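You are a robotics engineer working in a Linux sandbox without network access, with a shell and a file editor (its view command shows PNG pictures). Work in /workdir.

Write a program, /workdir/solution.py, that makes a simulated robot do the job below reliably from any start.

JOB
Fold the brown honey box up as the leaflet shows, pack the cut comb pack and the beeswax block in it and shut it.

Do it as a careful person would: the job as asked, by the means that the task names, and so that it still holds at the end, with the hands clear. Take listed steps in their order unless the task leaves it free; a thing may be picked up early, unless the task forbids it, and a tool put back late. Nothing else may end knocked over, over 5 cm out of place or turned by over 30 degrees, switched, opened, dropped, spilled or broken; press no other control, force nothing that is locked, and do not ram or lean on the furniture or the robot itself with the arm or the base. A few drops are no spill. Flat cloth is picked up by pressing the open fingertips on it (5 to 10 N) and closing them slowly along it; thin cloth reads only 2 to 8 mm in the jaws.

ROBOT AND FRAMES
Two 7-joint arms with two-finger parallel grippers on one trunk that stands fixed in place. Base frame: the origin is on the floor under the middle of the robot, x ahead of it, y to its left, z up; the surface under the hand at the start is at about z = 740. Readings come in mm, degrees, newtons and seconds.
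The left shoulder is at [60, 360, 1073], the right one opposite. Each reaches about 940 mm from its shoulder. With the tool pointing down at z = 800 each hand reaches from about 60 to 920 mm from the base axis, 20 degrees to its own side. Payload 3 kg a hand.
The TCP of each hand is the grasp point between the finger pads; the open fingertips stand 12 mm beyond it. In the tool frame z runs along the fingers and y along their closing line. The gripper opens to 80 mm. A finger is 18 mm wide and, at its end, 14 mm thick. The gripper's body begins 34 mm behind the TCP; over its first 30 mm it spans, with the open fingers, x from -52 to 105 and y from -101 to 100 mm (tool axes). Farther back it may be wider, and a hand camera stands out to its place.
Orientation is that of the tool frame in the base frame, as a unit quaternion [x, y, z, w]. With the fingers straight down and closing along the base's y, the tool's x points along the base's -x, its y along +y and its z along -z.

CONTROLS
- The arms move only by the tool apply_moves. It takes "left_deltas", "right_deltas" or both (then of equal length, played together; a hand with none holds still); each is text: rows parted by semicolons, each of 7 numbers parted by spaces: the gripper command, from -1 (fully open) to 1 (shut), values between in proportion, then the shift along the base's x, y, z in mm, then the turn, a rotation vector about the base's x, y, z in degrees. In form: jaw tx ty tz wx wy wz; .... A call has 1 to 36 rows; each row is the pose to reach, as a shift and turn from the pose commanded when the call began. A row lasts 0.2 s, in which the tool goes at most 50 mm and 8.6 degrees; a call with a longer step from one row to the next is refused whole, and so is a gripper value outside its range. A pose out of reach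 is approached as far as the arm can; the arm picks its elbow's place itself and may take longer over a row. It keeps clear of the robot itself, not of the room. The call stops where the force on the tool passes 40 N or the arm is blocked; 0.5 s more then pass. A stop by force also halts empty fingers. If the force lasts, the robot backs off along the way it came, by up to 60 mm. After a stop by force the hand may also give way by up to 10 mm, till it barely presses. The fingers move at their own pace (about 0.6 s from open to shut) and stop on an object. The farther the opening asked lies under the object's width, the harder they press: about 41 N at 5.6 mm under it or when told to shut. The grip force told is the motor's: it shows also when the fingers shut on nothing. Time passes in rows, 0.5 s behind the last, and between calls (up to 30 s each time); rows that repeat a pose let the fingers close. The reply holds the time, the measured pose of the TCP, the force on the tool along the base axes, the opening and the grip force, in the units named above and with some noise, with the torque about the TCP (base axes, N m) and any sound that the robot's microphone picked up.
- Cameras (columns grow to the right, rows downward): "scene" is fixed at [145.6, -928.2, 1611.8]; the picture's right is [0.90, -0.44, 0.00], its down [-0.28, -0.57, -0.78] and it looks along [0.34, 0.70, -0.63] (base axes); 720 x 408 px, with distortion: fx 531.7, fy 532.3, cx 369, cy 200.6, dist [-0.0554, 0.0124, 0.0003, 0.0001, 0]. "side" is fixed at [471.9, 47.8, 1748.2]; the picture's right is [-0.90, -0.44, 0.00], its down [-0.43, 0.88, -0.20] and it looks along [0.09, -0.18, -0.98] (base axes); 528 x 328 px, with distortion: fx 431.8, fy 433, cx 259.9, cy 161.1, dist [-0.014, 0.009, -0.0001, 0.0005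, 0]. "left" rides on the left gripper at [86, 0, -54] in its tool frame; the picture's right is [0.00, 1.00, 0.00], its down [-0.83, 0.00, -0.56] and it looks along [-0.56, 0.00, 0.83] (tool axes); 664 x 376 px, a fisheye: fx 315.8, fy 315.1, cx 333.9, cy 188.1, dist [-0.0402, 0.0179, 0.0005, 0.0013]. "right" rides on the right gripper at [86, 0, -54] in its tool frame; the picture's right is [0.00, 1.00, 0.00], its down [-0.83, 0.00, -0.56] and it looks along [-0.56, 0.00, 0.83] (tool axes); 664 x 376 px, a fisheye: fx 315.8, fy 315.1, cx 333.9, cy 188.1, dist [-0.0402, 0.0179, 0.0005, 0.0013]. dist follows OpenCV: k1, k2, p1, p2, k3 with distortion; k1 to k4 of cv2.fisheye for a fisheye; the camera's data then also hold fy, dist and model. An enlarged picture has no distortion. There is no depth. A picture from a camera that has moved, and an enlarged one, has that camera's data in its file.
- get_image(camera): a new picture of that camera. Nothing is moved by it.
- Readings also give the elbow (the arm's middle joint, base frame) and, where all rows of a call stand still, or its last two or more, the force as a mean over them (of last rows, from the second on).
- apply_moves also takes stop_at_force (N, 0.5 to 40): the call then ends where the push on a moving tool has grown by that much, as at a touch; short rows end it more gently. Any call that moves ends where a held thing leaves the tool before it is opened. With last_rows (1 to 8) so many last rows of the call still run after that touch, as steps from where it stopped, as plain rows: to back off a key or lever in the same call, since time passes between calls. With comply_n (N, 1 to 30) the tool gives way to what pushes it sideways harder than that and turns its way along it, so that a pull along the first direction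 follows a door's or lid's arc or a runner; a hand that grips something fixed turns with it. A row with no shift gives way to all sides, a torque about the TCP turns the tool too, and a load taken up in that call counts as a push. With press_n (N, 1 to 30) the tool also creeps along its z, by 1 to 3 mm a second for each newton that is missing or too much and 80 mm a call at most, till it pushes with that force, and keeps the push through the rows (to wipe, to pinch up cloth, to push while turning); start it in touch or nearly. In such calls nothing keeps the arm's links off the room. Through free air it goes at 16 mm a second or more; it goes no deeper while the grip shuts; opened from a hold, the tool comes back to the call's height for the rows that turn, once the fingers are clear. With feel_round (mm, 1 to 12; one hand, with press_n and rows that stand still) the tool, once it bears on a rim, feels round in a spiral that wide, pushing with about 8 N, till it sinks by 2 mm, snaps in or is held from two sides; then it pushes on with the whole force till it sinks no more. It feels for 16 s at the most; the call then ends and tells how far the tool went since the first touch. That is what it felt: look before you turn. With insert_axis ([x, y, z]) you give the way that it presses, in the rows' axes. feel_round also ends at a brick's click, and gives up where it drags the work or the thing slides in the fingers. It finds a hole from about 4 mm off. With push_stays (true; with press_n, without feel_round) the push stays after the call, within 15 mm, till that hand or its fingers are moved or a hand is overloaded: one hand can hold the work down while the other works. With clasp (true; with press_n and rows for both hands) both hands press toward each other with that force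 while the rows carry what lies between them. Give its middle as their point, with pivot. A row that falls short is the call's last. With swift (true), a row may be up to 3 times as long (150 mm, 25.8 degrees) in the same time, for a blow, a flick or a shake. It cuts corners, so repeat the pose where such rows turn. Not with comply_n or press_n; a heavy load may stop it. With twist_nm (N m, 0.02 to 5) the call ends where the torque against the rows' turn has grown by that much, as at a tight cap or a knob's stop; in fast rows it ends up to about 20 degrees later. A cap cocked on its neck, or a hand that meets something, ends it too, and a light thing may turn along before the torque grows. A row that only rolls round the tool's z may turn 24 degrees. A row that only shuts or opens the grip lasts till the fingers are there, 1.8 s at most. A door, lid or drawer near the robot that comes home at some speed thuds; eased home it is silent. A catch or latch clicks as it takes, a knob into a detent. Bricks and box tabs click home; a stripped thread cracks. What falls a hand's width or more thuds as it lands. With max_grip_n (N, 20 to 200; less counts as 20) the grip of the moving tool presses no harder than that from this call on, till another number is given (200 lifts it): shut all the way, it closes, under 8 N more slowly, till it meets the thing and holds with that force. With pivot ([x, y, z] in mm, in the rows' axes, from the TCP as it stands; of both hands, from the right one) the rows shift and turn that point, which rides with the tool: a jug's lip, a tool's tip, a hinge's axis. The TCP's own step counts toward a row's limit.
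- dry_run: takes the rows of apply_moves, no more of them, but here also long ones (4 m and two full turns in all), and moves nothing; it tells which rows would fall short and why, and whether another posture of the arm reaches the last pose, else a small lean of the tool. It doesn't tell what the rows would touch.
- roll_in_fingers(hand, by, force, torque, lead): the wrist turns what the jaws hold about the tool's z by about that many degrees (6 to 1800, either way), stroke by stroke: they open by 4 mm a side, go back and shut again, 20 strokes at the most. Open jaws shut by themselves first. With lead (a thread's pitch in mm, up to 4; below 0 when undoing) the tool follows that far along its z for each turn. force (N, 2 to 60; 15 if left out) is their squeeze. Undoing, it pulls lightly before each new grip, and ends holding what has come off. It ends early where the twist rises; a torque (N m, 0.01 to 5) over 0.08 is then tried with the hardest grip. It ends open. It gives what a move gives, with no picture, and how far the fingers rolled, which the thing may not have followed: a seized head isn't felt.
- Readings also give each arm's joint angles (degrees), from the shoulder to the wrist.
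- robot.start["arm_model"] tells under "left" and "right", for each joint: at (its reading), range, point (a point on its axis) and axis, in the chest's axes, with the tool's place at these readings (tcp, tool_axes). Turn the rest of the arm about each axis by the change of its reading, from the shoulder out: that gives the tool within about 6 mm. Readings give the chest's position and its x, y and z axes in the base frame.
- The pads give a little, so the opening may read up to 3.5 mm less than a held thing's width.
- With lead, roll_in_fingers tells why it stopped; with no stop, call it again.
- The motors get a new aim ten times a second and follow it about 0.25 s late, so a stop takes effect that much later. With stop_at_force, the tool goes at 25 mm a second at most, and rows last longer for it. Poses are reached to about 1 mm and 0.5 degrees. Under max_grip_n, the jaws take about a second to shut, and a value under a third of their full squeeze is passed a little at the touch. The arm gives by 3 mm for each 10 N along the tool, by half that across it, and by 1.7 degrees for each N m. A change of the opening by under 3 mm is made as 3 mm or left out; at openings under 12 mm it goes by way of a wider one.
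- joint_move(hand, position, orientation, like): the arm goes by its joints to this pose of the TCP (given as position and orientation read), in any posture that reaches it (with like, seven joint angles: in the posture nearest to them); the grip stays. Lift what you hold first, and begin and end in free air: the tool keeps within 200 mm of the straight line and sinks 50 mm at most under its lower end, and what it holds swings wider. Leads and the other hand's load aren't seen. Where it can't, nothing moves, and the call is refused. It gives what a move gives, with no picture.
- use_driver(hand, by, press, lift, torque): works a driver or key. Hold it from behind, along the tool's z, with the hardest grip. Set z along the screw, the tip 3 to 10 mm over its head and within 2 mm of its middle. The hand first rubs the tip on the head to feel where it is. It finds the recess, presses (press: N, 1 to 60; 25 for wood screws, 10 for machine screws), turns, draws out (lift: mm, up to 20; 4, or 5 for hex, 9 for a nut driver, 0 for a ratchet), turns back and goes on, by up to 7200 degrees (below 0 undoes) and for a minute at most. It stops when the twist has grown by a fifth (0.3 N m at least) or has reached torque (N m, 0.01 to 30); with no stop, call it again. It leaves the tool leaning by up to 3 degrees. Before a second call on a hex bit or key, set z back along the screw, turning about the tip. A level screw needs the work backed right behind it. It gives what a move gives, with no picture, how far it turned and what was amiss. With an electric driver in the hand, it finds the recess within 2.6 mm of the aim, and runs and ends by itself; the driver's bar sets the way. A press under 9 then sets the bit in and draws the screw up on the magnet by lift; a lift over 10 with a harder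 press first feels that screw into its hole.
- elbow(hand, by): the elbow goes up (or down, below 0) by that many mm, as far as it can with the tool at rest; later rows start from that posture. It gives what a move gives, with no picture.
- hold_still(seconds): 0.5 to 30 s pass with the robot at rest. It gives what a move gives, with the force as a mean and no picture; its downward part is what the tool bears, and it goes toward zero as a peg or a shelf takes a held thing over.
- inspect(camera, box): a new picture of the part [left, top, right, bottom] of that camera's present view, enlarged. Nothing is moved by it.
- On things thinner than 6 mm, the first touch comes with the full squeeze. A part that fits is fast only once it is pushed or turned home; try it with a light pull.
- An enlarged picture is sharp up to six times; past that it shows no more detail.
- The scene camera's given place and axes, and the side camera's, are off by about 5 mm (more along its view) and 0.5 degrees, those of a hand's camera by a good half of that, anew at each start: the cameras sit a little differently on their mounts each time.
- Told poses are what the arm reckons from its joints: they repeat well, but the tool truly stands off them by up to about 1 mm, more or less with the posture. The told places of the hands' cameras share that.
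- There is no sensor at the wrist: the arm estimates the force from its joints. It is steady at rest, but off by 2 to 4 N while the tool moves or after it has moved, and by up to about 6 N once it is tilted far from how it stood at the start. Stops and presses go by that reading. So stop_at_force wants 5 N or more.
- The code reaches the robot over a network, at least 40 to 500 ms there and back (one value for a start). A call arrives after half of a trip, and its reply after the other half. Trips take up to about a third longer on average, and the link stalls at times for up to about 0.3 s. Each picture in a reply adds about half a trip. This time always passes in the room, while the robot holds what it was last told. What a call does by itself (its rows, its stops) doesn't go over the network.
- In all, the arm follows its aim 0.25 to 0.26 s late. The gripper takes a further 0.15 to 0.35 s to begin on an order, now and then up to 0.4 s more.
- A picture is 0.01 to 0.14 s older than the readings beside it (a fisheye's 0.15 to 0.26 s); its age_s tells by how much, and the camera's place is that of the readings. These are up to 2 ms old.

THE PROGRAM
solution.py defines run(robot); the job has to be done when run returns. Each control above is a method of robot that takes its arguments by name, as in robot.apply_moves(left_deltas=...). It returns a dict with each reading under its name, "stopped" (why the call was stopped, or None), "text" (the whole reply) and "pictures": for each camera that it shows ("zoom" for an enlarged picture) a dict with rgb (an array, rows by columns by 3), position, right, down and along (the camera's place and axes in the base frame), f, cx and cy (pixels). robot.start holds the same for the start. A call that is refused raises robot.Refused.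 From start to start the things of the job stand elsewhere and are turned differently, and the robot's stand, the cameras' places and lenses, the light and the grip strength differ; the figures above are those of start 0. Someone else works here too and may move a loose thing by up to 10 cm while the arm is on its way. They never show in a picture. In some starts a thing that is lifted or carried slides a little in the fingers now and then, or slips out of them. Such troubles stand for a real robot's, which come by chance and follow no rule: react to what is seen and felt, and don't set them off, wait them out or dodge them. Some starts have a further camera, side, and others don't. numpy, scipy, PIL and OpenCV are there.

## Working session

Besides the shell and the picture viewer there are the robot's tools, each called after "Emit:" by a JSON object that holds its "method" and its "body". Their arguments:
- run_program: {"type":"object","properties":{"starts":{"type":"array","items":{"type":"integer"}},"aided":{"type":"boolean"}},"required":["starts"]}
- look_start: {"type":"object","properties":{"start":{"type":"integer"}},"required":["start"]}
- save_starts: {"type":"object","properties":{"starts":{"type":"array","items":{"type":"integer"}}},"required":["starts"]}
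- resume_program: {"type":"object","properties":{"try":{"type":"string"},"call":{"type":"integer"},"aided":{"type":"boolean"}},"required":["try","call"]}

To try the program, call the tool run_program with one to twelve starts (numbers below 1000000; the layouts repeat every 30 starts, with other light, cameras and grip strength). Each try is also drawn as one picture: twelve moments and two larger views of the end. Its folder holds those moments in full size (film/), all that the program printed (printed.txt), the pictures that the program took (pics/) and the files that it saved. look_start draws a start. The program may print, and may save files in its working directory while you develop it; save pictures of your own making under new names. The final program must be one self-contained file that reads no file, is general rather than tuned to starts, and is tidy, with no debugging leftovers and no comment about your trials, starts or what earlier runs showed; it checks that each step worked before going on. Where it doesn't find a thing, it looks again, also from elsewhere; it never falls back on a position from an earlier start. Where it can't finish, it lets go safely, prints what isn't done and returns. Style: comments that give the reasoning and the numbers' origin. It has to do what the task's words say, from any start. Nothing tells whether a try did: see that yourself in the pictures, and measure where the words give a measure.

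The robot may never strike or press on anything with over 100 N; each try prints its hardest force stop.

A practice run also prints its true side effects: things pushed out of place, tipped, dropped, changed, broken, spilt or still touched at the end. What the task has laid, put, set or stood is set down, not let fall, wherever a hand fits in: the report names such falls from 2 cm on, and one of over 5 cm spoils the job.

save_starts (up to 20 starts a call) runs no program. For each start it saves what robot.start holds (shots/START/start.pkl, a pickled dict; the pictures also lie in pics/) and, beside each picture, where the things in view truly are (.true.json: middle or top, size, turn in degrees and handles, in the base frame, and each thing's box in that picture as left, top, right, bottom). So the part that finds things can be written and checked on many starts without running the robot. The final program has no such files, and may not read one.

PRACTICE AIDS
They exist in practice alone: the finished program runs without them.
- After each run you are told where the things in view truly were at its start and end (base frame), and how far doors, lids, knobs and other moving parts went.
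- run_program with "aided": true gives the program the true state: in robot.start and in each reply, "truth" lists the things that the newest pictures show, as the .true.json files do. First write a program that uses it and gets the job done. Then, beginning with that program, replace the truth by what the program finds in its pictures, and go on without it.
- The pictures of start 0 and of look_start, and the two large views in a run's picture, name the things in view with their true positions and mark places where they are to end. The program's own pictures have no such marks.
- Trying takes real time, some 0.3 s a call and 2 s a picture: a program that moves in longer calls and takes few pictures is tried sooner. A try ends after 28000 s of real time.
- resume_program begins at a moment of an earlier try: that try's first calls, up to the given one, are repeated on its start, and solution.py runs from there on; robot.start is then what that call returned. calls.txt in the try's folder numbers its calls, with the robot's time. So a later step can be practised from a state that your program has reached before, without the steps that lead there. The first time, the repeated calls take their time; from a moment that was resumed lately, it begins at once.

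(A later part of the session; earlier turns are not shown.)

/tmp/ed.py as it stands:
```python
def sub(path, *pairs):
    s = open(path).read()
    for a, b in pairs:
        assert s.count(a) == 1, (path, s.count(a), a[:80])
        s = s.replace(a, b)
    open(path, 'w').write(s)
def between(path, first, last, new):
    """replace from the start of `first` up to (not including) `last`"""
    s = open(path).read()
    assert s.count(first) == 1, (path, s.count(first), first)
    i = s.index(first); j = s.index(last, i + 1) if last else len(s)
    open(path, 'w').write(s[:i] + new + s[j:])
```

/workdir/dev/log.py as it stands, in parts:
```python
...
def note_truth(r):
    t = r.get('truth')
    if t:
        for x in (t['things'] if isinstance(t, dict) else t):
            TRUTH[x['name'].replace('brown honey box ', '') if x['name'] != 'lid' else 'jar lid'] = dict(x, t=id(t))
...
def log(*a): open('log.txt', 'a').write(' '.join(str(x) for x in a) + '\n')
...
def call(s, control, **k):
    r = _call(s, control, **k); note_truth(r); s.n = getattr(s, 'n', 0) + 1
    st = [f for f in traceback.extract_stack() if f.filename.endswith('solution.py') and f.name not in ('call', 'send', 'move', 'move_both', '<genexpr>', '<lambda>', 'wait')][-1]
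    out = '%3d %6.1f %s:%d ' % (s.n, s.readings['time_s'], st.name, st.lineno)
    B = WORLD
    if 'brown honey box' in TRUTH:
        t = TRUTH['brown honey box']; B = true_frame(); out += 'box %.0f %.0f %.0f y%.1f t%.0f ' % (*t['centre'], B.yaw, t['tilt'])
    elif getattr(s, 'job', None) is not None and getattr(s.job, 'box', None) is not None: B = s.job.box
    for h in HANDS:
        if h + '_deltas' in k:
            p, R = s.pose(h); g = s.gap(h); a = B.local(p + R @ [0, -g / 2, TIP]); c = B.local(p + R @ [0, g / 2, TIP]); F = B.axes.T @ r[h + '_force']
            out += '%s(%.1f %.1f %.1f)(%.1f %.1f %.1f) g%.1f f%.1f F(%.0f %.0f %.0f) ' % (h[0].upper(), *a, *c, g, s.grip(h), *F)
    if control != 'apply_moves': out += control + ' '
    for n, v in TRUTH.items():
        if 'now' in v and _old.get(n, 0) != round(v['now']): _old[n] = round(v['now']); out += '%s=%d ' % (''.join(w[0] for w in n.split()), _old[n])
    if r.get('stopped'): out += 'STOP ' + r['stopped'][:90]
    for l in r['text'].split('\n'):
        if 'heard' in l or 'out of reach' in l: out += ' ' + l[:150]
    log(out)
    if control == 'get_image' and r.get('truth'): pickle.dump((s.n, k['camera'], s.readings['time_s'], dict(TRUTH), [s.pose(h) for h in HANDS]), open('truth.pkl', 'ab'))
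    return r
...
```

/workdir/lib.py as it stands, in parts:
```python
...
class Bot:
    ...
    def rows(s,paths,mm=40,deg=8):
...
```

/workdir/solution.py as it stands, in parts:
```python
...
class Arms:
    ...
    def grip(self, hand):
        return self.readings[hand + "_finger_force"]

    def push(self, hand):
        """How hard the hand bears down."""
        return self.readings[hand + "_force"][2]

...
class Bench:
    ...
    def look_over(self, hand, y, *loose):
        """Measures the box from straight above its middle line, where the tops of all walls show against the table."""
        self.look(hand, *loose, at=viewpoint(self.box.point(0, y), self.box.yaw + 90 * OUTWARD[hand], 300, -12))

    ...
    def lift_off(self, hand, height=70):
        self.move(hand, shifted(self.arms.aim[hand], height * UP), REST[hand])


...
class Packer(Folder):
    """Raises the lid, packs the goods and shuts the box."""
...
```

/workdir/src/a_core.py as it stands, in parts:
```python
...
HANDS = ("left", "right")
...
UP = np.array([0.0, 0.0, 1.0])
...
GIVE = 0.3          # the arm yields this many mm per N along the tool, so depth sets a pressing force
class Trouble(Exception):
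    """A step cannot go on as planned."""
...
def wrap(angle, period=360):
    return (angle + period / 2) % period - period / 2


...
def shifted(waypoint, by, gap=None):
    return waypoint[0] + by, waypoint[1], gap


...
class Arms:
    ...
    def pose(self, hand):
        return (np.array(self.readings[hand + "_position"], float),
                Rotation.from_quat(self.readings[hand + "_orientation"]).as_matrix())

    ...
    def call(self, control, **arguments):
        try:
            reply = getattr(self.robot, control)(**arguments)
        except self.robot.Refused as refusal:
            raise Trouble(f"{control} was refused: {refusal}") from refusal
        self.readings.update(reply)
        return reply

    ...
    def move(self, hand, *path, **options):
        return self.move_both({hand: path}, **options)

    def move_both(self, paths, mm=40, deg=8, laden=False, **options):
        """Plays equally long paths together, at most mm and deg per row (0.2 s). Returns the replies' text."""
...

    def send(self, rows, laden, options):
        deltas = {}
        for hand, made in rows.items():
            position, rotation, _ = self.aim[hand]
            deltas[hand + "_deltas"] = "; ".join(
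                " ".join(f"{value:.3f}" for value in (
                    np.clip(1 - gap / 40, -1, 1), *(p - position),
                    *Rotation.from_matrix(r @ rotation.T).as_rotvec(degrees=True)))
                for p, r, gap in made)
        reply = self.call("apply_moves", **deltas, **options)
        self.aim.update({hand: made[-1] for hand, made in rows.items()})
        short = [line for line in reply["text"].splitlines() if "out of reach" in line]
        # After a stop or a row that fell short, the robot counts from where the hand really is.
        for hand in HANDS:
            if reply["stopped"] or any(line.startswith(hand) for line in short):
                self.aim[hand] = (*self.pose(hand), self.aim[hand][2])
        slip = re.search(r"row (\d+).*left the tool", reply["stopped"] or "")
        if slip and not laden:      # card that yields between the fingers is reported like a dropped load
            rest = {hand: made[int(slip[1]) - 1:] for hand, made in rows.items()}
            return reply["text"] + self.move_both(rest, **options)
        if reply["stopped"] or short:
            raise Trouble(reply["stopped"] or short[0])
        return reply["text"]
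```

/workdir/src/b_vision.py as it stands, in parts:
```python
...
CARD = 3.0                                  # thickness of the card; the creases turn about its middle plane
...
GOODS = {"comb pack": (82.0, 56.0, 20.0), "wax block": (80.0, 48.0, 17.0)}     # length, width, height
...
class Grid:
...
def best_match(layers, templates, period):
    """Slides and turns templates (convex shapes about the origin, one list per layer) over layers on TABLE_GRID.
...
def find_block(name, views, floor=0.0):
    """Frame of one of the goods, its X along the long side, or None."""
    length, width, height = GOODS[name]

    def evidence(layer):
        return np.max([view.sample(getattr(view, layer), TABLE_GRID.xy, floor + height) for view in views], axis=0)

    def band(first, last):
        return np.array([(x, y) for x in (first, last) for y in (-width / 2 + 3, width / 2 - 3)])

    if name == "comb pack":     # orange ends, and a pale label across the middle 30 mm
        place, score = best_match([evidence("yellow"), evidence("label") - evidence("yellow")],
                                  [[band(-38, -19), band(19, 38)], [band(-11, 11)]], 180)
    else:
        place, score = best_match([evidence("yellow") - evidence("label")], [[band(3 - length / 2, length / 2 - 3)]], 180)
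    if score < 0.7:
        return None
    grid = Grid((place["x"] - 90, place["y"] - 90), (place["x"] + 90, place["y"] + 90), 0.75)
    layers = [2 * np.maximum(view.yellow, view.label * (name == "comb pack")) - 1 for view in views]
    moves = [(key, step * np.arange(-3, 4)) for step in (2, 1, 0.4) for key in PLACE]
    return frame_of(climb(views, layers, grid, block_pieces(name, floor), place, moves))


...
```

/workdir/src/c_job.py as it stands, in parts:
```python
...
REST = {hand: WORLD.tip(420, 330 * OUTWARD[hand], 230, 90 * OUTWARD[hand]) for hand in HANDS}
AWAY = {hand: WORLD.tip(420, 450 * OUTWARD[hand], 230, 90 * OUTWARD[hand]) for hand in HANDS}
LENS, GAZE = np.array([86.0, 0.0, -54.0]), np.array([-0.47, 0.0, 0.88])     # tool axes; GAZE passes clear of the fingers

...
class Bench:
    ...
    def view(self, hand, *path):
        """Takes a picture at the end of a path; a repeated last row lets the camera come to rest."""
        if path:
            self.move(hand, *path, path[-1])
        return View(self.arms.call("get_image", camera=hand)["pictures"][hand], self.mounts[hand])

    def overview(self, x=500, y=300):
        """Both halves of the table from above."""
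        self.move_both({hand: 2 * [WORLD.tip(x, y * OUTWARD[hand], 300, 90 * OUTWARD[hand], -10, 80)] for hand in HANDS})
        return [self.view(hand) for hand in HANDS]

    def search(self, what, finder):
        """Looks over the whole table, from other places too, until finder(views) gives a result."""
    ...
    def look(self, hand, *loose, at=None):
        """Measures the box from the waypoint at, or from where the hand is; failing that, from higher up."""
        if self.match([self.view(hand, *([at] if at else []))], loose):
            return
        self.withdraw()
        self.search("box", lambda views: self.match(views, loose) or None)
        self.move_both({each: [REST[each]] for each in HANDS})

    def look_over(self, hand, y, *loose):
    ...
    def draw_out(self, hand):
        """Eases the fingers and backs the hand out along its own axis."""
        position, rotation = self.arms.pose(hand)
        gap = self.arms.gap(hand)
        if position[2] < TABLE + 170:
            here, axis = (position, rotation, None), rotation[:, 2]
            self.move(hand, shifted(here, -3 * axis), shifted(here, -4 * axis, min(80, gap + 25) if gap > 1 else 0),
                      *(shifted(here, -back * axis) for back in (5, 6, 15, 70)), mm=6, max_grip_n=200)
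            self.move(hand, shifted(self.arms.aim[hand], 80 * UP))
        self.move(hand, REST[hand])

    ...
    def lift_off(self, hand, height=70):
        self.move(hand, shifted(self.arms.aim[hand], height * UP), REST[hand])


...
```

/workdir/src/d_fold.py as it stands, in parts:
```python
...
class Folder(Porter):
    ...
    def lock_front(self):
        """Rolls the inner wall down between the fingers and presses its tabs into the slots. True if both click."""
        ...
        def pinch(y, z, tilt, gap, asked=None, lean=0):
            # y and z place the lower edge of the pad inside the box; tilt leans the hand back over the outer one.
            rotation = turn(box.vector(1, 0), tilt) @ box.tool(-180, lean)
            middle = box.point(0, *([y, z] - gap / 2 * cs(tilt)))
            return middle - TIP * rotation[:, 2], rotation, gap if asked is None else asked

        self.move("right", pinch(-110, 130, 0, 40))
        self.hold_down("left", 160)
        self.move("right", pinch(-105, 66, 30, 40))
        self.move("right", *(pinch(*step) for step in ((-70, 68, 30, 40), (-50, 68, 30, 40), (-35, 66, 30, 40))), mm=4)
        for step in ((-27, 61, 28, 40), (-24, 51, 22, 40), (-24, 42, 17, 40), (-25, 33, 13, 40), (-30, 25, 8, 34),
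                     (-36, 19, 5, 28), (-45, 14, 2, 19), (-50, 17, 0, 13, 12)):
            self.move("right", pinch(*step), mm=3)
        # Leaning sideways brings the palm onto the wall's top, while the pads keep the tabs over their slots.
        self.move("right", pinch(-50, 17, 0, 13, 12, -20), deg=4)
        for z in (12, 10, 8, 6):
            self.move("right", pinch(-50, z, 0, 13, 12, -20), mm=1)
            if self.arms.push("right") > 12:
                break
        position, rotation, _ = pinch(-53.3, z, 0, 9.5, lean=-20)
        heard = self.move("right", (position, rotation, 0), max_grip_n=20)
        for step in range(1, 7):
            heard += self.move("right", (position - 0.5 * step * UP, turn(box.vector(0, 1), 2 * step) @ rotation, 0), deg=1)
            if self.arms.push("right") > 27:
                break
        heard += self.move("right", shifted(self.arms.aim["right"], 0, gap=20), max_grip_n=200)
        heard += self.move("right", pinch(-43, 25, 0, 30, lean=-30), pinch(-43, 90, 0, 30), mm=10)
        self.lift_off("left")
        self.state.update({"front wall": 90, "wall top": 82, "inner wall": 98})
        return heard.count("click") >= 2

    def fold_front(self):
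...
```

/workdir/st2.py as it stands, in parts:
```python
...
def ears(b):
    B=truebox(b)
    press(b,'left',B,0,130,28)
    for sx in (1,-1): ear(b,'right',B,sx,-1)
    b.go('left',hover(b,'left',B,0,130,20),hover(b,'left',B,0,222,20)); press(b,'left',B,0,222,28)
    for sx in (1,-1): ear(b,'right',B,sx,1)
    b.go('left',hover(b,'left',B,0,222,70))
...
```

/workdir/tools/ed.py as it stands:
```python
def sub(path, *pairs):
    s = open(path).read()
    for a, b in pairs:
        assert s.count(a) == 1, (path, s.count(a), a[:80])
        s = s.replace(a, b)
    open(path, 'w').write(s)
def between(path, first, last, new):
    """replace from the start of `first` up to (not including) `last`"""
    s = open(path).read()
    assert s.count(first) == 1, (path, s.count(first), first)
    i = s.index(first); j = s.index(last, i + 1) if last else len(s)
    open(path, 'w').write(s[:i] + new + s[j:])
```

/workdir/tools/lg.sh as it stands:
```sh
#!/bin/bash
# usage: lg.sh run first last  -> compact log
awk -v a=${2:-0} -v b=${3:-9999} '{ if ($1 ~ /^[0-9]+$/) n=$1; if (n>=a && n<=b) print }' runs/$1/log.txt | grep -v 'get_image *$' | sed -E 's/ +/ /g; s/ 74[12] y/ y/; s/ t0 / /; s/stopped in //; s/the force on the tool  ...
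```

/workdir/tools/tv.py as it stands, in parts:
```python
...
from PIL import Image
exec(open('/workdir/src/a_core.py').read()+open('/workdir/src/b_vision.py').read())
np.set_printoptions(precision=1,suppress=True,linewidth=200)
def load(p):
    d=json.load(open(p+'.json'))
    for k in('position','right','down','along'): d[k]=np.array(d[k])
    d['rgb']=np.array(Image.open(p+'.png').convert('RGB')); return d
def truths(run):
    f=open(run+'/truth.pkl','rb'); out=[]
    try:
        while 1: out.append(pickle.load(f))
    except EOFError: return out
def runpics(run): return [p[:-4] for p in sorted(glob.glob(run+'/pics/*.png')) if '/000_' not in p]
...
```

```bash
cd /workdir; cp -r src src_048; cat > /tmp/p1.py <<'EOF'
exec(open('tools/ed.py').read())
between('src/a_core.py', '    def send(self, rows, laden, options):', None, '''    def send(self, rows, laden, options):
        deltas = {}
        for hand, made in rows.items():
            position, rotation, _ = self.aim[hand]
            deltas[hand + "_deltas"] = "; ".join(
                " ".join(f"{value:.3f}" for value in (
                    np.clip(1 - gap / 40, -1, 1), *(p - position),
                    *Rotation.from_matrix(r @ rotation.T).as_rotvec(degrees=True)))
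                for p, r, gap in made)
        reply = self.call("apply_moves", **deltas, **options)
        self.aim.update({hand: made[-1] for hand, made in rows.items()})
        intended = dict(self.aim)
        short = [line for line in reply["text"].splitlines() if "out of reach" in line]
        for hand in HANDS:      # after a stop or a row that fell short, the robot counts from where the hand really is
            if reply["stopped"] or any(line.startswith(hand) for line in short):
                self.read_aim(hand)
        slip = re.search(r"row (\\d+).*left the tool", reply["stopped"] or "")
        if slip and not laden:      # card that yields between the fingers is reported like a dropped load
            for hand in set(HANDS) - set(rows):     # the stop also takes the pressure off the other hand
                self.move(hand, intended[hand], mm=1.3)
            rest = {hand: made[int(slip[1]) - 1:] for hand, made in rows.items()}
            return reply["text"] + self.move_both(rest, **options)
        if reply["stopped"] or short:
            raise Trouble(reply["stopped"] or short[0])
        return reply["text"]

    def read_aim(self, hand):
        """Infers what the robot aims at from where the hand is and how far its load has made it yield."""
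        position, rotation = self.pose(hand)
        force, axis = np.array(self.readings[hand + "_force"]), rotation[:, 2]
        if np.linalg.norm(force) > 8:       # less may be the estimate's own error
            position = position - GIVE / 2 * (force + (force @ axis) * axis)
        self.aim[hand] = position, rotation, self.aim[hand][2]

    def settle(self, hand):
        """For a hand at rest in free air: drops any difference between our aim and the robot's."""
        (position, rotation), aim = self.pose(hand), self.aim[hand]
        if np.linalg.norm(position - aim[0]) > 1.8 or Rotation.from_matrix(rotation @ aim[1].T).magnitude() > np.radians(0.8):
            self.aim[hand] = position, rotation, aim[2]
''')
sub('src/c_job.py',
('''LENS, GAZE =''', '''REST_JOINTS = [13, -26, -9, 159, -5, 46, -81]      # either arm at rest with its elbow straight above the shoulder
LENS, GAZE ='''),
('''            self.move(hand, *path, path[-1])
        return''', '''            self.move(hand, *path, path[-1])
            self.arms.settle(hand)
        return'''),
('''    def overview(self''', '''    def rest(self, *hands):
        """Takes hands from free air to their rest. Wide moves leave an elbow swung aside, where the other arm
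        or a joint's end would later stop it, so the arm's posture is restored as well."""
        self.move_both({hand: 2 * [REST[hand]] for hand in hands})
        for hand in hands:
            self.arms.settle(hand)
            if np.abs(np.subtract(self.arms.readings[hand + "_joint angles"], REST_JOINTS)).max() > 20:
                position, rotation, _ = REST[hand]
                self.arms.call("joint_move", hand=hand, position=position.tolist(), like=REST_JOINTS,
                               orientation=Rotation.from_matrix(rotation).as_quat().tolist())
                self.arms.aim[hand] = position, rotation, self.arms.aim[hand][2]
                self.arms.settle(hand)

    def overview(self'''),
('''        self.move_both({each: [REST[each]] for each in HANDS})
''', '''        self.rest(*HANDS)
'''),
('''80 * UP))
        self.move(hand, REST[hand])''', '''80 * UP))
        self.rest(hand)'''),
('''        self.move(hand, shifted(self.arms.aim[hand], height * UP), REST[hand])''',
 '''        self.move(hand, shifted(self.arms.aim[hand], height * UP))
        self.rest(hand)'''),
)
sub('src/b_vision.py',
('''        place, score = best_match([evidence("yellow"), evidence("label") - evidence("yellow")],
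                                  [[band(-38, -19), band(19, 38)], [band(-11, 11)]], 180)''',
'''        ends = np.maximum(evidence("yellow"), 0.6 * evidence("card"))       # glare on the film pales them to card colour
        place, score = best_match([ends, evidence("label") - ends], [[band(-38, -19), band(19, 38)], [band(-11, 11)]], 180)'''),
('''    layers = [2 * np.maximum(view.yellow, view.label * (name == "comb pack")) - 1 for view in views]''',
 '''    layers = [1.3 * np.maximum(view.yellow, view.label * (name == "comb pack")) - 0.3 - 0.7 * view.table for view in views]'''),
)
EOF
python3 /tmp/p1.py; ls tools; grep -n "def \|^[a-z]" tools/t_find*.py 2>/dev/null | head
```

```text
colors.py
ed.py
fing.py
geom.py
lg.sh
mont.py
ortho.py
rect.py
summ.py
t_near.py
tv.py
```

```bash
cd /workdir; cat > tools/t_find.py <<'EOF'
exec(open('/workdir/tools/tv.py').read())
import os
ns={}
exec(open('/workdir/src_048/a_core.py').read()+open('/workdir/src_048/b_vision.py').read(), ns)
TN={'comb pack': 'cut comb pack', 'wax block': 'beeswax block'}
for run in sys.argv[1:]:
    T={t[0]:t for t in truths(run)}
    lines=open(run+'/log.txt').read().split('\n')
    n=0; out=[]
    for l in lines:
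        w=l.split()
        if w and w[0].isdigit(): n=int(w[0])
        if 'FIND' in l and n in T:
            name='comb pack' if 'comb' in l else 'wax block'
            ns_=[n]+([n-1] if n-1 in T else [])
            ps=[p[:-4] for k in ns_ for p in glob.glob(run+'/pics/%03d_*.png'%k)]
            if not ps: continue
            t=T[n][3].get(TN[name]); fl=CARD if t and t['centre'][2]-740-GOODS[name][2]/2>2 else 0
            res=[]
            for V,f in ((ns['View'],ns['find_block']),(View,find_block)):
                F=f(name,[V(load(p),np.zeros(6)) for p in ps],fl)
                res.append('None' if F is None else '%.1f/%.0f'%(np.linalg.norm(F.origin[:2]-t['centre'][:2]),wrap(F.yaw-t['yaw'],180)))
            out.append('%d%s %s>%s'%(n,name[0],*res))
    print(run[-7:],' | '.join(out))
EOF
time python3 tools/t_find.py runs/048_start10 runs/048_start5 runs/048_start13 runs/048_start0
```

```text
start10 21w 1.4/0>1.4/-1 | 57c 402.7/-44>402.7/-44 | 496c None>None
_start5 21w 1.8/4>2.6/1 | 40c None>None | 42c 75.1/-2>74.3/-2 | 50c 283.7/1>283.4/0 | 392w None>None
start13 21w 2.2/0>3.0/0
_start0 21w 7.5/-12>7.5/-12
real	0m8.091s
user	0m7.654s
sys	0m0.305s
```

```bash
cd /workdir; ls runs/048_start10/pics | grep png | head -30 | tr '\n' ' '; grep get_image runs/048_start10/log.txt | awk '{print $1}' | head -30 | tr '\n' ' '; ls runs/048_start10/pics | grep -c png; grep -c get_image runs/048_start10/log.txt
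```

```text
000_left.png 000_right.png 000_scene.png 000_side.png 002_left.png 003_right.png 007_left.png 009_left.png 012_left.png 016_right.png 018_right.png 021_right.png 025_left.png 026_right.png 029_right.png 039_right.png 042_left.png 043_right.png 047_left.png 057_left.png 061_right.png 071_right.png 075_right.png 090_right.png 105_right.png 117_right.png 119_right.png 128_right.png 141_right.png 143_right.png 2 3 6 8 10 13 15 17 20 21 24 32 34 35 38 46 49 57 60 72 84 93 95 103 113 115 128 141 153 166 86
82
```

```bash
cd /workdir; cat > tools/t_find.py <<'EOF'
exec(open('/workdir/tools/tv.py').read())
import os
ns={}
exec(open('/workdir/src_048/a_core.py').read()+open('/workdir/src_048/b_vision.py').read(), ns)
TN={'comb pack': 'cut comb pack', 'wax block': 'beeswax block'}
for run in sys.argv[1:]:
    tt=truths(run); T={t[0]:t for t in tt}; P=dict(zip([t[0] for t in tt],runpics(run)))
    lines=open(run+'/log.txt').read().split('\n')
    n=0; out=[]
    for l in lines:
        w=l.split()
        if w and w[0].isdigit(): n=int(w[0])
        if 'FIND' in l and n in T:
            name='comb pack' if 'comb' in l else 'wax block'
            ps=[P[k] for k in [n]+([n-1] if n-1 in T else [])]
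            t=T[n][3].get(TN[name]); fl=CARD if t and t['centre'][2]-740-GOODS[name][2]/2>2 else 0
            res=[]
            for V,f in ((ns['View'],ns['find_block']),(View,find_block)):
                F=f(name,[V(load(p),np.zeros(6)) for p in ps],fl)
                res.append('None' if F is None else '%.1f/%.0f'%(np.linalg.norm(F.origin[:2]-t['centre'][:2]),wrap(F.yaw-t['yaw'],180)))
            out.append('%s %s>%s'%(name[0],*res))
    print(run[-7:],' | '.join(out))
EOF
time python3 tools/t_find.py runs/048_start*
```

```text
_start0 w 5.2/1>5.2/1 | w 7.8/-1>6.4/0 | w 5.1/0>5.1/0 | c 1.2/-3>1.1/-2 | c 9.2/-1>9.2/-1 | c 2.4/-0>1.3/-0 | c 3.3/-1>3.0/-1 | c 3.2/-3>3.1/-0 | c 5.3/0>4.6/0 | c 3.6/0>3.9/0 | c 3.9/-0>3.7/-0 | c 3.8/1>3.8/1 | w 5.5/0>5.9/0 | w 4.0/0>4.0/0
start10 w 3.6/1>3.6/1 | w 2.9/-1>3.4/-0 | w 4.7/0>4.7/0 | c 0.2/1>1.8/-1 | c 4.7/0>3.0/1 | c 2.2/2>2.6/2 | c 6.5/0>6.8/0 | c 2.0/-1>4.5/0 | c None>7.3/-1 | c None>4.5/-1 | c None>None | c 3.5/-1>3.7/-0 | c None>6.3/-1 | c None>4.7/-1 | c None>None | c 3.1/0>3.3/0 | c 4.1/-1>7.3/-1 | c None>4.8/-1 | c None>None | c 3.2/-0>3.6/0 | c None>7.3/0 | c None>4.3/-0 | c None>None | c 3.5/1>3.5/1
start13 w 2.5/-2>3.6/0 | w 0.6/2>2.2/1 | w 4.9/-1>3.2/-1 | c 5.9/-6>2.0/-3 | c 7.1/1>4.4/1 | c 0.4/1>1.6/1 | c 1.2/1>3.6/-0 | c 3.3/-0>3.7/-1 | c 3.3/1>3.7/-1 | c 3.4/-2>3.4/-2 | c 5.1/3>4.6/2 | w 41.3/-4>42.2/-2 | w 2.2/-1>4.0/-1 | w 0.8/-1>2.8/0 | w 3.0/-2>3.8/0
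start16 w 6.7/1>5.2/1 | w None>None | w 3.2/-6>3.7/-1 | w 3.2/-3>2.2/-1 | w 1.2/0>0.8/0 | c 3.4/-3>6.0/1 | c 7.9/-1>7.9/-1 | c 5.4/-0>5.8/-0 | c 2.8/-2>3.0/0 | c 1.0/1>0.0/-0 | c 2.2/-1>2.0/-1 | c 1.0/1>1.0/1 | c 1.8/3>1.1/3 | w 5.0/-1>3.0/-3 | w 1.0/1>1.0/1
start24 w 4.0/6>4.2/2 | w 2.2/1>2.0/1 | w 3.0/0>3.1/-0 | c 5.5/1>5.5/0 | c 9.2/0>9.3/-0 | c 5.4/-1>7.3/0 | c 3.7/0>3.5/0 | c None>2.6/0 | c 3.4/1>2.8/1
_start5 w 0.4/0>0.4/1 | w 5.3/-2>3.8/-2 | w 2.2/-1>1.6/1 | c 1.4/5>1.2/1 | c None>None | c 2.3/1>2.6/0 | c 2.8/0>2.5/0 | c 3.5/0>2.0/-0 | c 2.5/-1>3.1/0 | c 1.6/-1>2.0/-1 | c None>2.0/-1 | c 4.0/-1>1.2/0 | c 1.6/1>2.3/0 | c 3.2/3>3.2/5 | w 4.7/-1>4.5/-1 | w 1.0/1>1.0/1
_start6 w 4.5/-1>4.0/0 | w 4.1/0>3.5/0 | w 4.4/0>4.4/0 | c 4.5/0>3.0/-0 | c 4.0/1>1.6/0 | c 1.4/1>1.7/1 | c 2.7/-1>3.4/0 | c 4.9/0>3.5/1
_start8 w 1.0/1>0.4/1 | w 2.0/-0>1.8/-0 | w 1.2/-1>0.6/-1 | c 2.0/0>1.6/-1 | c 2.0/-0>2.0/-0 | c 2.7/-0>1.8/-0 | c 4.6/0>4.6/-1 | c 1.6/-1>1.0/-1
real	1m9.479s
user	1m8.090s
sys	0m1.395s
```

```bash
cd /workdir; cat > /tmp/p2.py <<'EOF'
exec(open('tools/ed.py').read())
between('src/d_fold.py', '''        self.move("right", pinch(-105, 66, 30, 40))''', '''    def fold_front(self):''', '''        # The outer pad goes low and stands the wall up before the inner one turns the wall's end down over the ears.
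        self.move("right", pinch(-105, 64, 40, 40))
        self.move("right", *(pinch(*step) for step in ((-70, 64, 40, 40), (-50, 63, 40, 40), (-34, 61, 40, 40))), mm=4)
        for step in ((-28, 56, 29, 40), (-25, 49, 20, 40), (-24, 42, 17, 40), (-25, 33, 13, 40), (-30, 25, 8, 34),
                     (-36, 19, 5, 28), (-45, 15, 2, 19), (-50, 20, 0, 13)):
            self.move("right", pinch(*step), mm=3)
        # Leaning sideways brings the palm onto the wall's top. It presses before the pads close, as their friction
        # would take up its push; they then slide the tabs along the bottom until these drop into their slots.
        self.move("right", pinch(-50, 23, 0, 13, lean=-30), deg=4)
        heard, z = "", 18
        for asked, force in ((13, 22), (9, 28), (13, 28), (8, 30), (13, 30), (0, 30), (13, 30)):
            if heard.count("click") >= 2:
                break
            gap = max(asked, 9.5)
            heard += self.move("right", pinch(gap - 63, z, 0, gap, asked, -30), max_grip_n=20)
            while z > 3 and self.arms.push("right") < force - 3 and heard.count("click") < 2:
                z -= np.clip((force - self.arms.push("right")) * GIVE, 1, 3)
                heard += self.move("right", pinch(gap - 63, z, 0, gap, asked, -30), mm=1)
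        self.move("right", shifted(self.arms.aim["right"], 0, gap=20), max_grip_n=200)
        self.move("right", pinch(-43, 25, 0, 30, lean=-30), pinch(-43, 90, 0, 30), mm=10)
        self.lift_off("left")
        self.state.update({"front wall": 90, "wall top": 82, "inner wall": 98})
        return heard.count("click") >= 2

''')
EOF
python3 /tmp/p2.py
cat > tools/mkresume.py <<'EOF'
"""usage: mkresume.py RUN CALL  -> prints dev code that rebuilds the job's state at that call"""
import sys,pickle,re,numpy as np
run,call='/workdir/runs/'+sys.argv[1],int(sys.argv[2])
f=open(run+'/looks.pkl','rb'); last=None
try:
    while 1:
        x=pickle.load(f)
        if x[0]<=call: last=x
except EOFError: pass
near,far=re.search(r'near far (\S+) (\S+)',open(run+'/log.txt').read()).groups()
print('''
def resumed(robot):
    j=Packer(robot); j.arms.job=j; note_truth(robot.start)
    j.state=%r
    j.mounts={h:np.array(m) for h,m in %r.items()}
    j.near,j.far=%s,%s
    for h in HANDS: j.arms.read_aim(h)
    return j
'''%({k:float(v) for k,v in last[3].items()},{h:[float(v) for v in m] for h,m in last[4].items()},near,far))
EOF
python3 - <<'EOF'
exec(open('/workdir/tools/ed.py').read())
sub('/workdir/dev/log.py',("""F(%.0f %.0f %.0f) ' % (h[0].upper(), *a, *c, g, s.grip(h), *F)
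""","""F(%.0f %.0f %.0f) ' % (h[0].upper(), *a, *c, g, s.grip(h), *F)
        elif abs(s.push(h)) > 7: out += '%sF%.0f ' % (h[0].upper(), s.push(h))
"""),
("""    if r.get('stopped'):""","""    if control == 'joint_move' or st.name == 'rest' or 'out of reach' in r['text']: out += ' '.join(str(np.round(s.readings[h + '_joint angles']).astype(int)) for h in HANDS).replace('  ', ' ')
    if r.get('stopped'):"""),
("""'<lambda>', 'wait')][-1]""","""'<lambda>', 'wait', '<listcomp>')][-1]"""))
EOF
python3 tools/mkresume.py 048_start8 234 > /tmp/res.py; cat > exp/e31.py <<'EOF'
def run(robot):
    j=resumed(robot)
    try:
        print(j.lock_front()); j.look_over("right", -20, "front wall")
    except Trouble as e: print(e)
EOF
./mkd /tmp/res.py exp/e31.py; python3 -c "import ast;ast.parse(open('/workdir/solution.py').read())"
```

```text
(no output)
```

Emit:
{"method": "resume_program", "body": {"try": "048_start8", "call": 234, "aided": true}}

```text
start 8: the program ran to its end; ended at 576 s after 38 calls; force stops 2, the hardest at 40 N; side effects: none; picture: runs/050_start8/film.png
truly, at the start (base frame, mm): brown honey box middle [639.0, 39.0, 741.0], turned 140.0 degrees; cut comb pack middle [649.0, 354.0, 750.0], turned -29.0 degrees; brown honey box inside top [638.0, 38.0, 743.0], turned 140.0 degrees; beeswax block middle [573.0, -238.0, 748.0], turned 68.0 degrees; brown honey box right side middle [564.0, 103.0, 741.0], turned to 0.0 degrees (shut 90.0, open 0.0); brown honey box right front ear middle [620.0, 168.0, 741.0], turned to -0.0 degrees (shut 90.0, open 0.0); brown honey box right back ear middle [511.0, 39.0, 741.0], turned to 0.0 degrees (shut 90.0, open 0.0); brown honey box right lid wing middle [467.0, -29.0,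 741.0], turned to 0.0 degrees (shut 90.0, open 0.0); brown honey box front wall middle [693.0, 103.0, 741.0], turned to -0.0 degrees (shut 90.0, open 0.0); brown honey box wall top middle [709.0, 122.0, 741.0], turned to -0.0 degrees (shut 90.0, open 0.0); brown honey box back wall middle [586.0, -24.0, 741.0], turned to -0.0 degrees (shut 90.0, open 0.0); brown honey box inner wall middle [725.0, 141.0, 741.0], turned to 0.0 degrees (shut 90.0, open 0.0); brown honey box left lid wing middle [601.0, -143.0, 741.0], turned to 0.0 degrees (shut 90.0, open 0.0); brown honey box lid middle [536.0, -84.0, 741.0], turned to -0.0 degrees (shut 90.0, open 0.0); brown honey box left back ear middle [661.0, -87.0, 741.0], turned to 0.0 degrees (shut 90.0, open 0.0); brown honey box lid flap middle [488.0, -140.0, 741.0], turned to 0.0 degrees (shut 90.0, open 0.0)
truly, at the end (base frame, mm): brown honey box middle [581.0, -34.0, 742.0], turned 3.0 degrees; cut comb pack middle [470.0, -402.0, 750.0], turned -90.0 degrees; brown honey box inside top [581.0, -32.0, 743.0], turned 3.0 degrees; beeswax block middle [600.0, -398.0, 748.0], turned 92.0 degrees; brown honey box wall top middle [584.0, -92.0, 785.0], turned to 76.4 degrees (shut 90.0, open 0.0); brown honey box inner wall middle [583.0, -88.0, 765.0], turned to 102.4 degrees (shut 90.0, open 0.0); brown honey box front wall middle [584.0, -95.0, 763.0], turned to 89.5 degrees (shut 90.0, open 0.0); brown honey box left front ear middle [534.0, -94.0, 764.0], turned to 89.5 degrees (shut 90.0, open 0.0); brown honey box right front ear middle [633.0, -90.0, 764.0], turned to 89.5 degrees (shut 90.0, open 0.0); brown honey box left side middle [504.0, -37.0, 763.0], turned to 88.4 degrees (shut 90.0, open 0.0); brown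 honey box right side middle [658.0, -30.0, 763.0], turned to 88.4 degrees (shut 90.0, open 0.0); brown honey box left back ear middle [525.0, 27.0, 764.0], turned to 77.5 degrees (shut 90.0, open 0.0); brown honey box right back ear middle [631.0, 32.0, 764.0], turned to 77.3 degrees (shut 90.0, open 0.0); brown honey box back wall middle [577.0, 50.0, 742.0], turned to -0.0 degrees (shut 90.0, open 0.0); brown honey box lid middle [573.0, 127.0, 741.0], turned to 0.0 degrees (shut 90.0, open 0.0); brown honey box left lid wing middle [485.0, 126.0, 742.0], turned to 0.3 degrees (shut 90.0, open 0.0)
truly, parts that move: brown honey box right side turns from 90 (shut) to 0 (open) degrees: 0 at the start, 0 to 146.9 on the way, 88.4 at the end; brown honey box right front ear turns from 90 (shut) to 0 (open) degrees: -0 at the start, -23.8 to 152.9 on the way, 89.5 at the end; brown honey box right back ear turns from 90 (shut) to 0 (open) degrees: 0 at the start, -24.2 to 137.6 on the way, 77.3 at the end; brown honey box right lid wing turns from 90 (shut) to 0 (open) degrees: 0 at the start, 0 to 0.4 on the way, 0.4 at the end; brown honey box front wall turns from 90 (shut) to 0 (open) degrees: -0 at the start, -0.1 to 99.7 on the way, 89.5 at the end; brown honey box wall top turns from 90 (shut) to 0 (open) degrees: -0 at the start, -0.6 to 76.5 on the way, 76.4 at the end; brown honey box back wall turns from 90 (shut) to 0 (open) degrees: -0 at the start, -0.2 to 1.1 on the way, -0 at the end; brown honey box inner wall turns from 90 (shut) to 0 (open) degrees: 0 at the start, -0.1 to 114.8 on the way, 102.4 at the end
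False
```

```bash
cd /workdir; tools/lg.sh 050_start8 0 99 190 | sed -E 's/lock_front://; s/box [-0-9]* [-0-9]* //'
```

```text
 1 519.9 1042 y2.0 R(1.9 -147.8 129.9)(1.6 -107.8 130.3) g40.0 f0.2 F(2 -1 -0) iw=19 wt=34 lfe=91 rfe=91 fw=57 ls=78 rs=78 lbe=78 rbe=77 
 2 522.5 hold_down:642 y2.1 L(-39.7 160.9 6.5)(40.3 160.9 6.3) g80.0 f0.0 F(0 1 3) 
 3 524.9 hold_down:643 y2.1 L(-39.8 161.0 2.5)(40.2 161.0 2.7) g80.0 f0.1 F(-3 6 22) 
 4 526.6 1045 y2.1 LF22 R(1.8 -133.9 38.7)(1.3 -103.3 64.5) g40.0 f0.2 F(-0 1 0) 
 5 531.2 1046 y2.5 LF22 R(0.4 -63.4 36.6)(0.2 -32.8 62.4) g40.0 f0.0 F(0 -2 2) iw=24 wt=39 lfe=99 rfe=99 fw=92 
 6 532.2 1049 y2.5 LF22 R(0.5 -62.5 38.7)(0.5 -27.9 58.2) g39.7 f0.0 F(1 -6 2) iw=36 wt=38 ls=79 rs=79 
 7 533.2 1049 y2.5 LF22 R(0.9 -62.1 38.6)(0.9 -24.6 52.5) g40.0 f0.5 F(1 -6 6) iw=49 wt=36 lfe=98 rfe=98 
 8 534.2 1049 y2.5 LF22 R(0.9 -62.7 36.1)(0.8 -24.5 48.0) g40.0 f0.0 F(-1 -6 10) iw=58 lfe=97 rfe=97 ls=80 rs=80 
 9 535.5 1049 y2.5 LF22 R(1.3 -62.9 27.9)(1.4 -23.7 37.1) g40.3 f1.9 F(1 -5 7) iw=75 wt=37 lfe=94 rfe=94 fw=91 ls=82 rs=82 
 10 537.0 1049 y2.5 LF22 R(1.5 -63.0 25.3)(1.3 -29.5 30.2) g33.8 f3.4 F(2 -4 9) iw=90 lfe=93 rfe=93 ls=83 rs=83 
 11 539.1 1049 y2.5 R(1.8 -63.6 23.4)(1.9 -35.5 25.9) g28.2 f1.8 F(3 -2 2) iw=93 wt=48 lfe=89 rfe=89 fw=88 ls=85 rs=85 STOP row 2 (right hand): the held thing left the
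 12 541.1 1049 y2.5 L(-39.6 162.2 2.5)(40.4 161.7 2.7) g80.0 f0.0 F(-3 6 24) iw=92 wt=49 
 13 541.9 1049 y2.5 LF24 R(-0.0 -63.0 18.2)(0.1 -34.9 20.5) g28.2 f1.7 F(4 -0 3) wt=54 lfe=91 rfe=91 fw=89 ls=86 rs=86 
 14 542.9 1049 y2.5 LF24 R(-0.1 -63.1 15.7)(-0.1 -44.5 16.4) g18.6 f1.9 F(2 -1 4) iw=104 wt=59 lfe=90 rfe=90 ls=87 rs=87 
 15 543.9 1049 743 y2.5 t2 LF24 R(-0.4 -62.1 19.2)(-0.3 -50.6 19.2) g11.5 f4.1 F(3 -2 -0) iw=115 wt=60 fw=90 ls=88 rs=88 bw=1 
 16 546.1 1052 y2.8 LF23 R(-1.1 -62.5 23.3)(-1.0 -50.7 23.3) g11.8 f4.8 F(-1 -6 2) iw=113 wt=61 fw=91 bw=0 
 17 546.9 1058 y2.8 LF23 R(-1.0 -62.5 22.9)(-0.9 -50.4 22.9) g12.1 f5.3 F(-5 -9 12) iw=112 
 18 548.1 1061 y2.8 LF22 R(-0.8 -62.5 22.0)(-0.7 -50.4 22.0) g12.1 f6.0 F(-6 -9 17) iw=111 wt=63 
 19 549.1 1061 y2.8 LF22 R(-0.2 -62.6 21.2)(-0.2 -50.5 21.2) g12.1 f6.9 F(-7 -9 20) iw=108 wt=66 
 20 550.4 1058 y2.8 LF22 R(-0.3 -62.5 20.6)(-0.3 -52.6 20.6) g9.9 f9.1 F(-6 -8 18) iw=109 wt=69 
 21 551.6 1061 y2.8 LF22 R(-0.2 -62.6 20.4)(-0.2 -52.4 20.4) g10.2 f9.0 F(-10 -10 25) 
 22 552.6 1061 y2.8 LF22 R(-0.2 -62.6 20.1)(-0.2 -52.4 20.1) g10.2 f9.7 F(-8 -8 26) 
 23 553.9 1058 y2.8 LF22 R(2.6 -62.4 18.3)(2.7 -48.8 18.3) g13.6 f2.4 F(-0 -6 18) 
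 24 555.1 1061 y2.8 LF22 R(3.4 -62.4 17.1)(3.6 -48.8 17.1) g13.6 f2.8 F(-2 -9 24) 
 25 556.1 1061 y2.8 LF22 R(3.7 -62.5 16.8)(3.8 -48.9 16.8) g13.6 f2.5 F(-2 -7 25) 
 26 557.4 1058 y2.8 LF22 R(3.9 -62.8 16.3)(3.9 -52.0 16.3) g10.8 f7.1 F(-2 -8 24) iw=107 wt=71 fw=90 
 27 558.4 1061 y2.8 LF22 R(3.9 -62.8 16.3)(3.9 -52.0 16.3) g10.8 f7.2 F(-3 -10 28) iw=108 wt=70 
 28 559.7 1058 y2.8 LF22 R(4.8 -62.4 15.8)(4.9 -48.1 15.8) g14.3 f1.7 F(-2 -7 26) iw=109 wt=69 fw=91 
 29 560.7 1061 y2.8 LF22 R(4.9 -62.6 15.6)(5.1 -48.0 15.6) g14.6 f2.1 F(-3 -8 29) 
 30 562.0 1058 y2.5 LF22 R(5.3 -62.8 15.3)(5.1 -52.9 15.3) g9.9 f16.8 F(-2 -8 27) iw=108 wt=70 fw=90 
 31 563.3 1058 y2.5 LF22 R(5.2 -62.4 15.4)(5.2 -49.1 15.4) g13.3 f3.0 F(-1 -8 27) iw=104 wt=74 fw=91 
 32 564.3 1062 y2.5 LF22 R(5.6 -65.3 15.0)(5.9 -44.8 15.1) g20.5 f0.0 F(-0 -6 27) iw=103 wt=76 
 33 566.9 1063 y2.8 LF22 R(-1.7 -72.2 89.9)(-1.5 -41.8 89.9) g30.4 f0.1 F(2 -2 -1) iw=102 fw=90 
 34 568.1 lift_off:646 y2.8 L(-40.2 162.5 64.4)(39.8 162.1 64.4) g80.0 f0.1 F(1 1 1) 
 35 570.5 rest:518 y2.8 L(-182.8 373.1 229.8)(-102.9 369.4 230.0) g80.0 f0.1 F(2 1 2) [ 79 -75 -69 153 -65 86 -36] [ 50 29 -22 118 18 36 12]
 36 573.1 rest:523 y2.8 joint_move [ 13 -26 -9 159 -6 46 -81] [ 50 29 -22 118 18 36 12]
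 37 576.3 view:511 y2.8 R(38.5 -31.8 204.3)(-41.5 -31.2 204.3) g80.0 f0.1 F(2 -1 -2) 
 SEE 579.8 -31.7 y2.7 err(-1.1 2.4 -0.1) fw=88/90 wt=82/76 iw=98/102 rs=89/88 rfe=84/90 rbe=128/77 ls=89/88 lfe=120/90 lbe=122/78 ag 0.95 0.96 True
```

```bash
cd /workdir; cat > /tmp/p2.py <<'EOF'
exec(open('tools/ed.py').read())
between('src/d_fold.py', '''        # Leaning sideways brings the palm onto''', '''        self.move("right", shifted(self.arms.aim["right"], 0, gap=20)''', '''        # Leaning sideways brings the palm onto the wall's top, while the pads keep the tabs over their slots.
        # The pinch is a light one, or the pads' friction would take up the palm's push.
        self.move("right", pinch(-50, 19, 0, 13, lean=-24), deg=4)
        heard, z = "", 19
        for asked in (8.5, 13, 0, 13):
            gap = max(asked, 9.5)
            heard += self.move("right", *2 * [pinch(gap - 63, z, 0, gap, asked, -24)], max_grip_n=200 if asked else 20)
            while z > 1 and self.arms.push("right") < 30 and heard.count("click") < 2:
                z -= np.clip((28 - self.arms.push("right")) * GIVE, 1, 2)
                heard += self.move("right", pinch(gap - 63, z, 0, gap, asked, -24), mm=1)
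            if heard.count("click") >= 2:
                break
''')
sub('src/d_fold.py', ('pinch(-43, 25, 0, 30, lean=-30)', 'pinch(-43, 25, 0, 30, lean=-24)'))
EOF
python3 /tmp/p2.py; ./mkd /tmp/res.py exp/e31.py
```

```text
(no output)
```

Emit:
{"method": "resume_program", "body": {"try": "048_start8", "call": 234, "aided": true}}

```text
start 8: the program ran to its end; ended at 583 s after 42 calls; force stops 0; side effects: none; picture: runs/051_start8/film.png
truly, at the start (base frame, mm): brown honey box middle [639.0, 39.0, 741.0], turned 140.0 degrees; cut comb pack middle [649.0, 354.0, 750.0], turned -29.0 degrees; brown honey box inside top [638.0, 38.0, 743.0], turned 140.0 degrees; beeswax block middle [573.0, -238.0, 748.0], turned 68.0 degrees; brown honey box right side middle [564.0, 103.0, 741.0], turned to 0.0 degrees (shut 90.0, open 0.0); brown honey box right front ear middle [620.0, 168.0, 741.0], turned to -0.0 degrees (shut 90.0, open 0.0); brown honey box right back ear middle [511.0, 39.0, 741.0], turned to 0.0 degrees (shut 90.0, open 0.0); brown honey box right lid wing middle [467.0, -29.0, 741.0], turned to 0.0 degrees (shut 90.0, open 0.0); brown honey box front wall middle [693.0, 103.0, 741.0], turned to -0.0 degrees (shut 90.0, open 0.0); brown honey box wall top middle [709.0, 122.0, 741.0], turned to -0.0 degrees (shut 90.0, open 0.0); brown honey box back wall middle [586.0, -24.0, 741.0], turned to -0.0 degrees (shut 90.0, open 0.0); brown honey box inner wall middle [725.0, 141.0, 741.0], turned to 0.0 degrees (shut 90.0, open 0.0); brown honey box left lid wing middle [601.0, -143.0, 741.0], turned to 0.0 degrees (shut 90.0, open 0.0); brown honey box lid middle [536.0, -84.0, 741.0], turned to -0.0 degrees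 (shut 90.0, open 0.0); brown honey box left back ear middle [661.0, -87.0, 741.0], turned to 0.0 degrees (shut 90.0, open 0.0); brown honey box lid flap middle [488.0, -140.0, 741.0], turned to 0.0 degrees (shut 90.0, open 0.0)
truly, at the end (base frame, mm): brown honey box middle [581.0, -33.0, 742.0], turned 3.0 degrees; cut comb pack middle [470.0, -402.0, 750.0], turned -90.0 degrees; brown honey box inside top [581.0, -32.0, 743.0], turned 3.0 degrees; beeswax block middle [600.0, -398.0, 748.0], turned 92.0 degrees; brown honey box inner wall middle [584.0, -96.0, 789.0], turned to 71.3 degrees (shut 90.0, open 0.0); brown honey box wall top middle [585.0, -117.0, 781.0], turned to 39.6 degrees (shut 90.0, open 0.0); brown honey box left front ear middle [533.0, -95.0, 764.0], turned to 88.6 degrees (shut 90.0, open 0.0); brown honey box front wall middle [585.0, -106.0, 760.0], turned to 57.6 degrees (shut 90.0, open 0.0); brown honey box left side middle [503.0, -37.0, 763.0], turned to 87.0 degrees (shut 90.0, open 0.0); brown honey box right side middle [659.0, -29.0, 763.0], turned to 85.7 degrees (shut 90.0, open 0.0); brown honey box left back ear middle [524.0, 27.0, 764.0], turned to 77.5 degrees (shut 90.0, open 0.0); brown honey box right back ear middle [632.0, 33.0, 765.0], turned to 77.3 degrees (shut 90.0, open 0.0); brown honey box back wall middle [576.0, 50.0, 742.0], turned to -0.1 degrees (shut 90.0, open 0.0); brown honey box lid middle [572.0, 128.0, 742.0], turned to 0.1 degrees (shut 90.0, open 0.0); brown honey box left lid wing middle [485.0, 126.0, 742.0], turned to 0.3 degrees (shut 90.0, open 0.0); brown honey box right lid wing middle [660.0, 135.0, 742.0], turned to 0.3 degrees (shut 90.0, open 0.0)
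truly, parts that move: brown honey box right side turns from 90 (shut) to 0 (open) degrees: 0 at the start, 0 to 88.2 on the way, 85.7 at the end; brown honey box right front ear turns from 90 (shut) to 0 (open) degrees: -0 at the start, -0 to 99 on the way, 88.2 at the end; brown honey box right back ear turns from 90 (shut) to 0 (open) degrees: 0 at the start, 0 to 77.3 on the way, 77.3 at the end; brown honey box right lid wing turns from 90 (shut) to 0 (open) degrees: 0 at the start, 0 to 0.4 on the way, 0.3 at the end; brown honey box front wall turns from 90 (shut) to 0 (open) degrees: -0 at the start, -0 to 92.1 on the way, 57.6 at the end; brown honey box wall top turns from 90 (shut) to 0 (open) degrees: -0 at the start, -0 to 70.7 on the way, 39.6 at the end; brown honey box back wall turns from 90 (shut) to 0 (open) degrees: -0 at the start, -0.5 to 1.2 on the way, -0.1 at the end; brown honey box inner wall turns from 90 (shut) to 0 (open) degrees: 0 at the start, 0 to 121.5 on the way, 71.3 at the end
False
```

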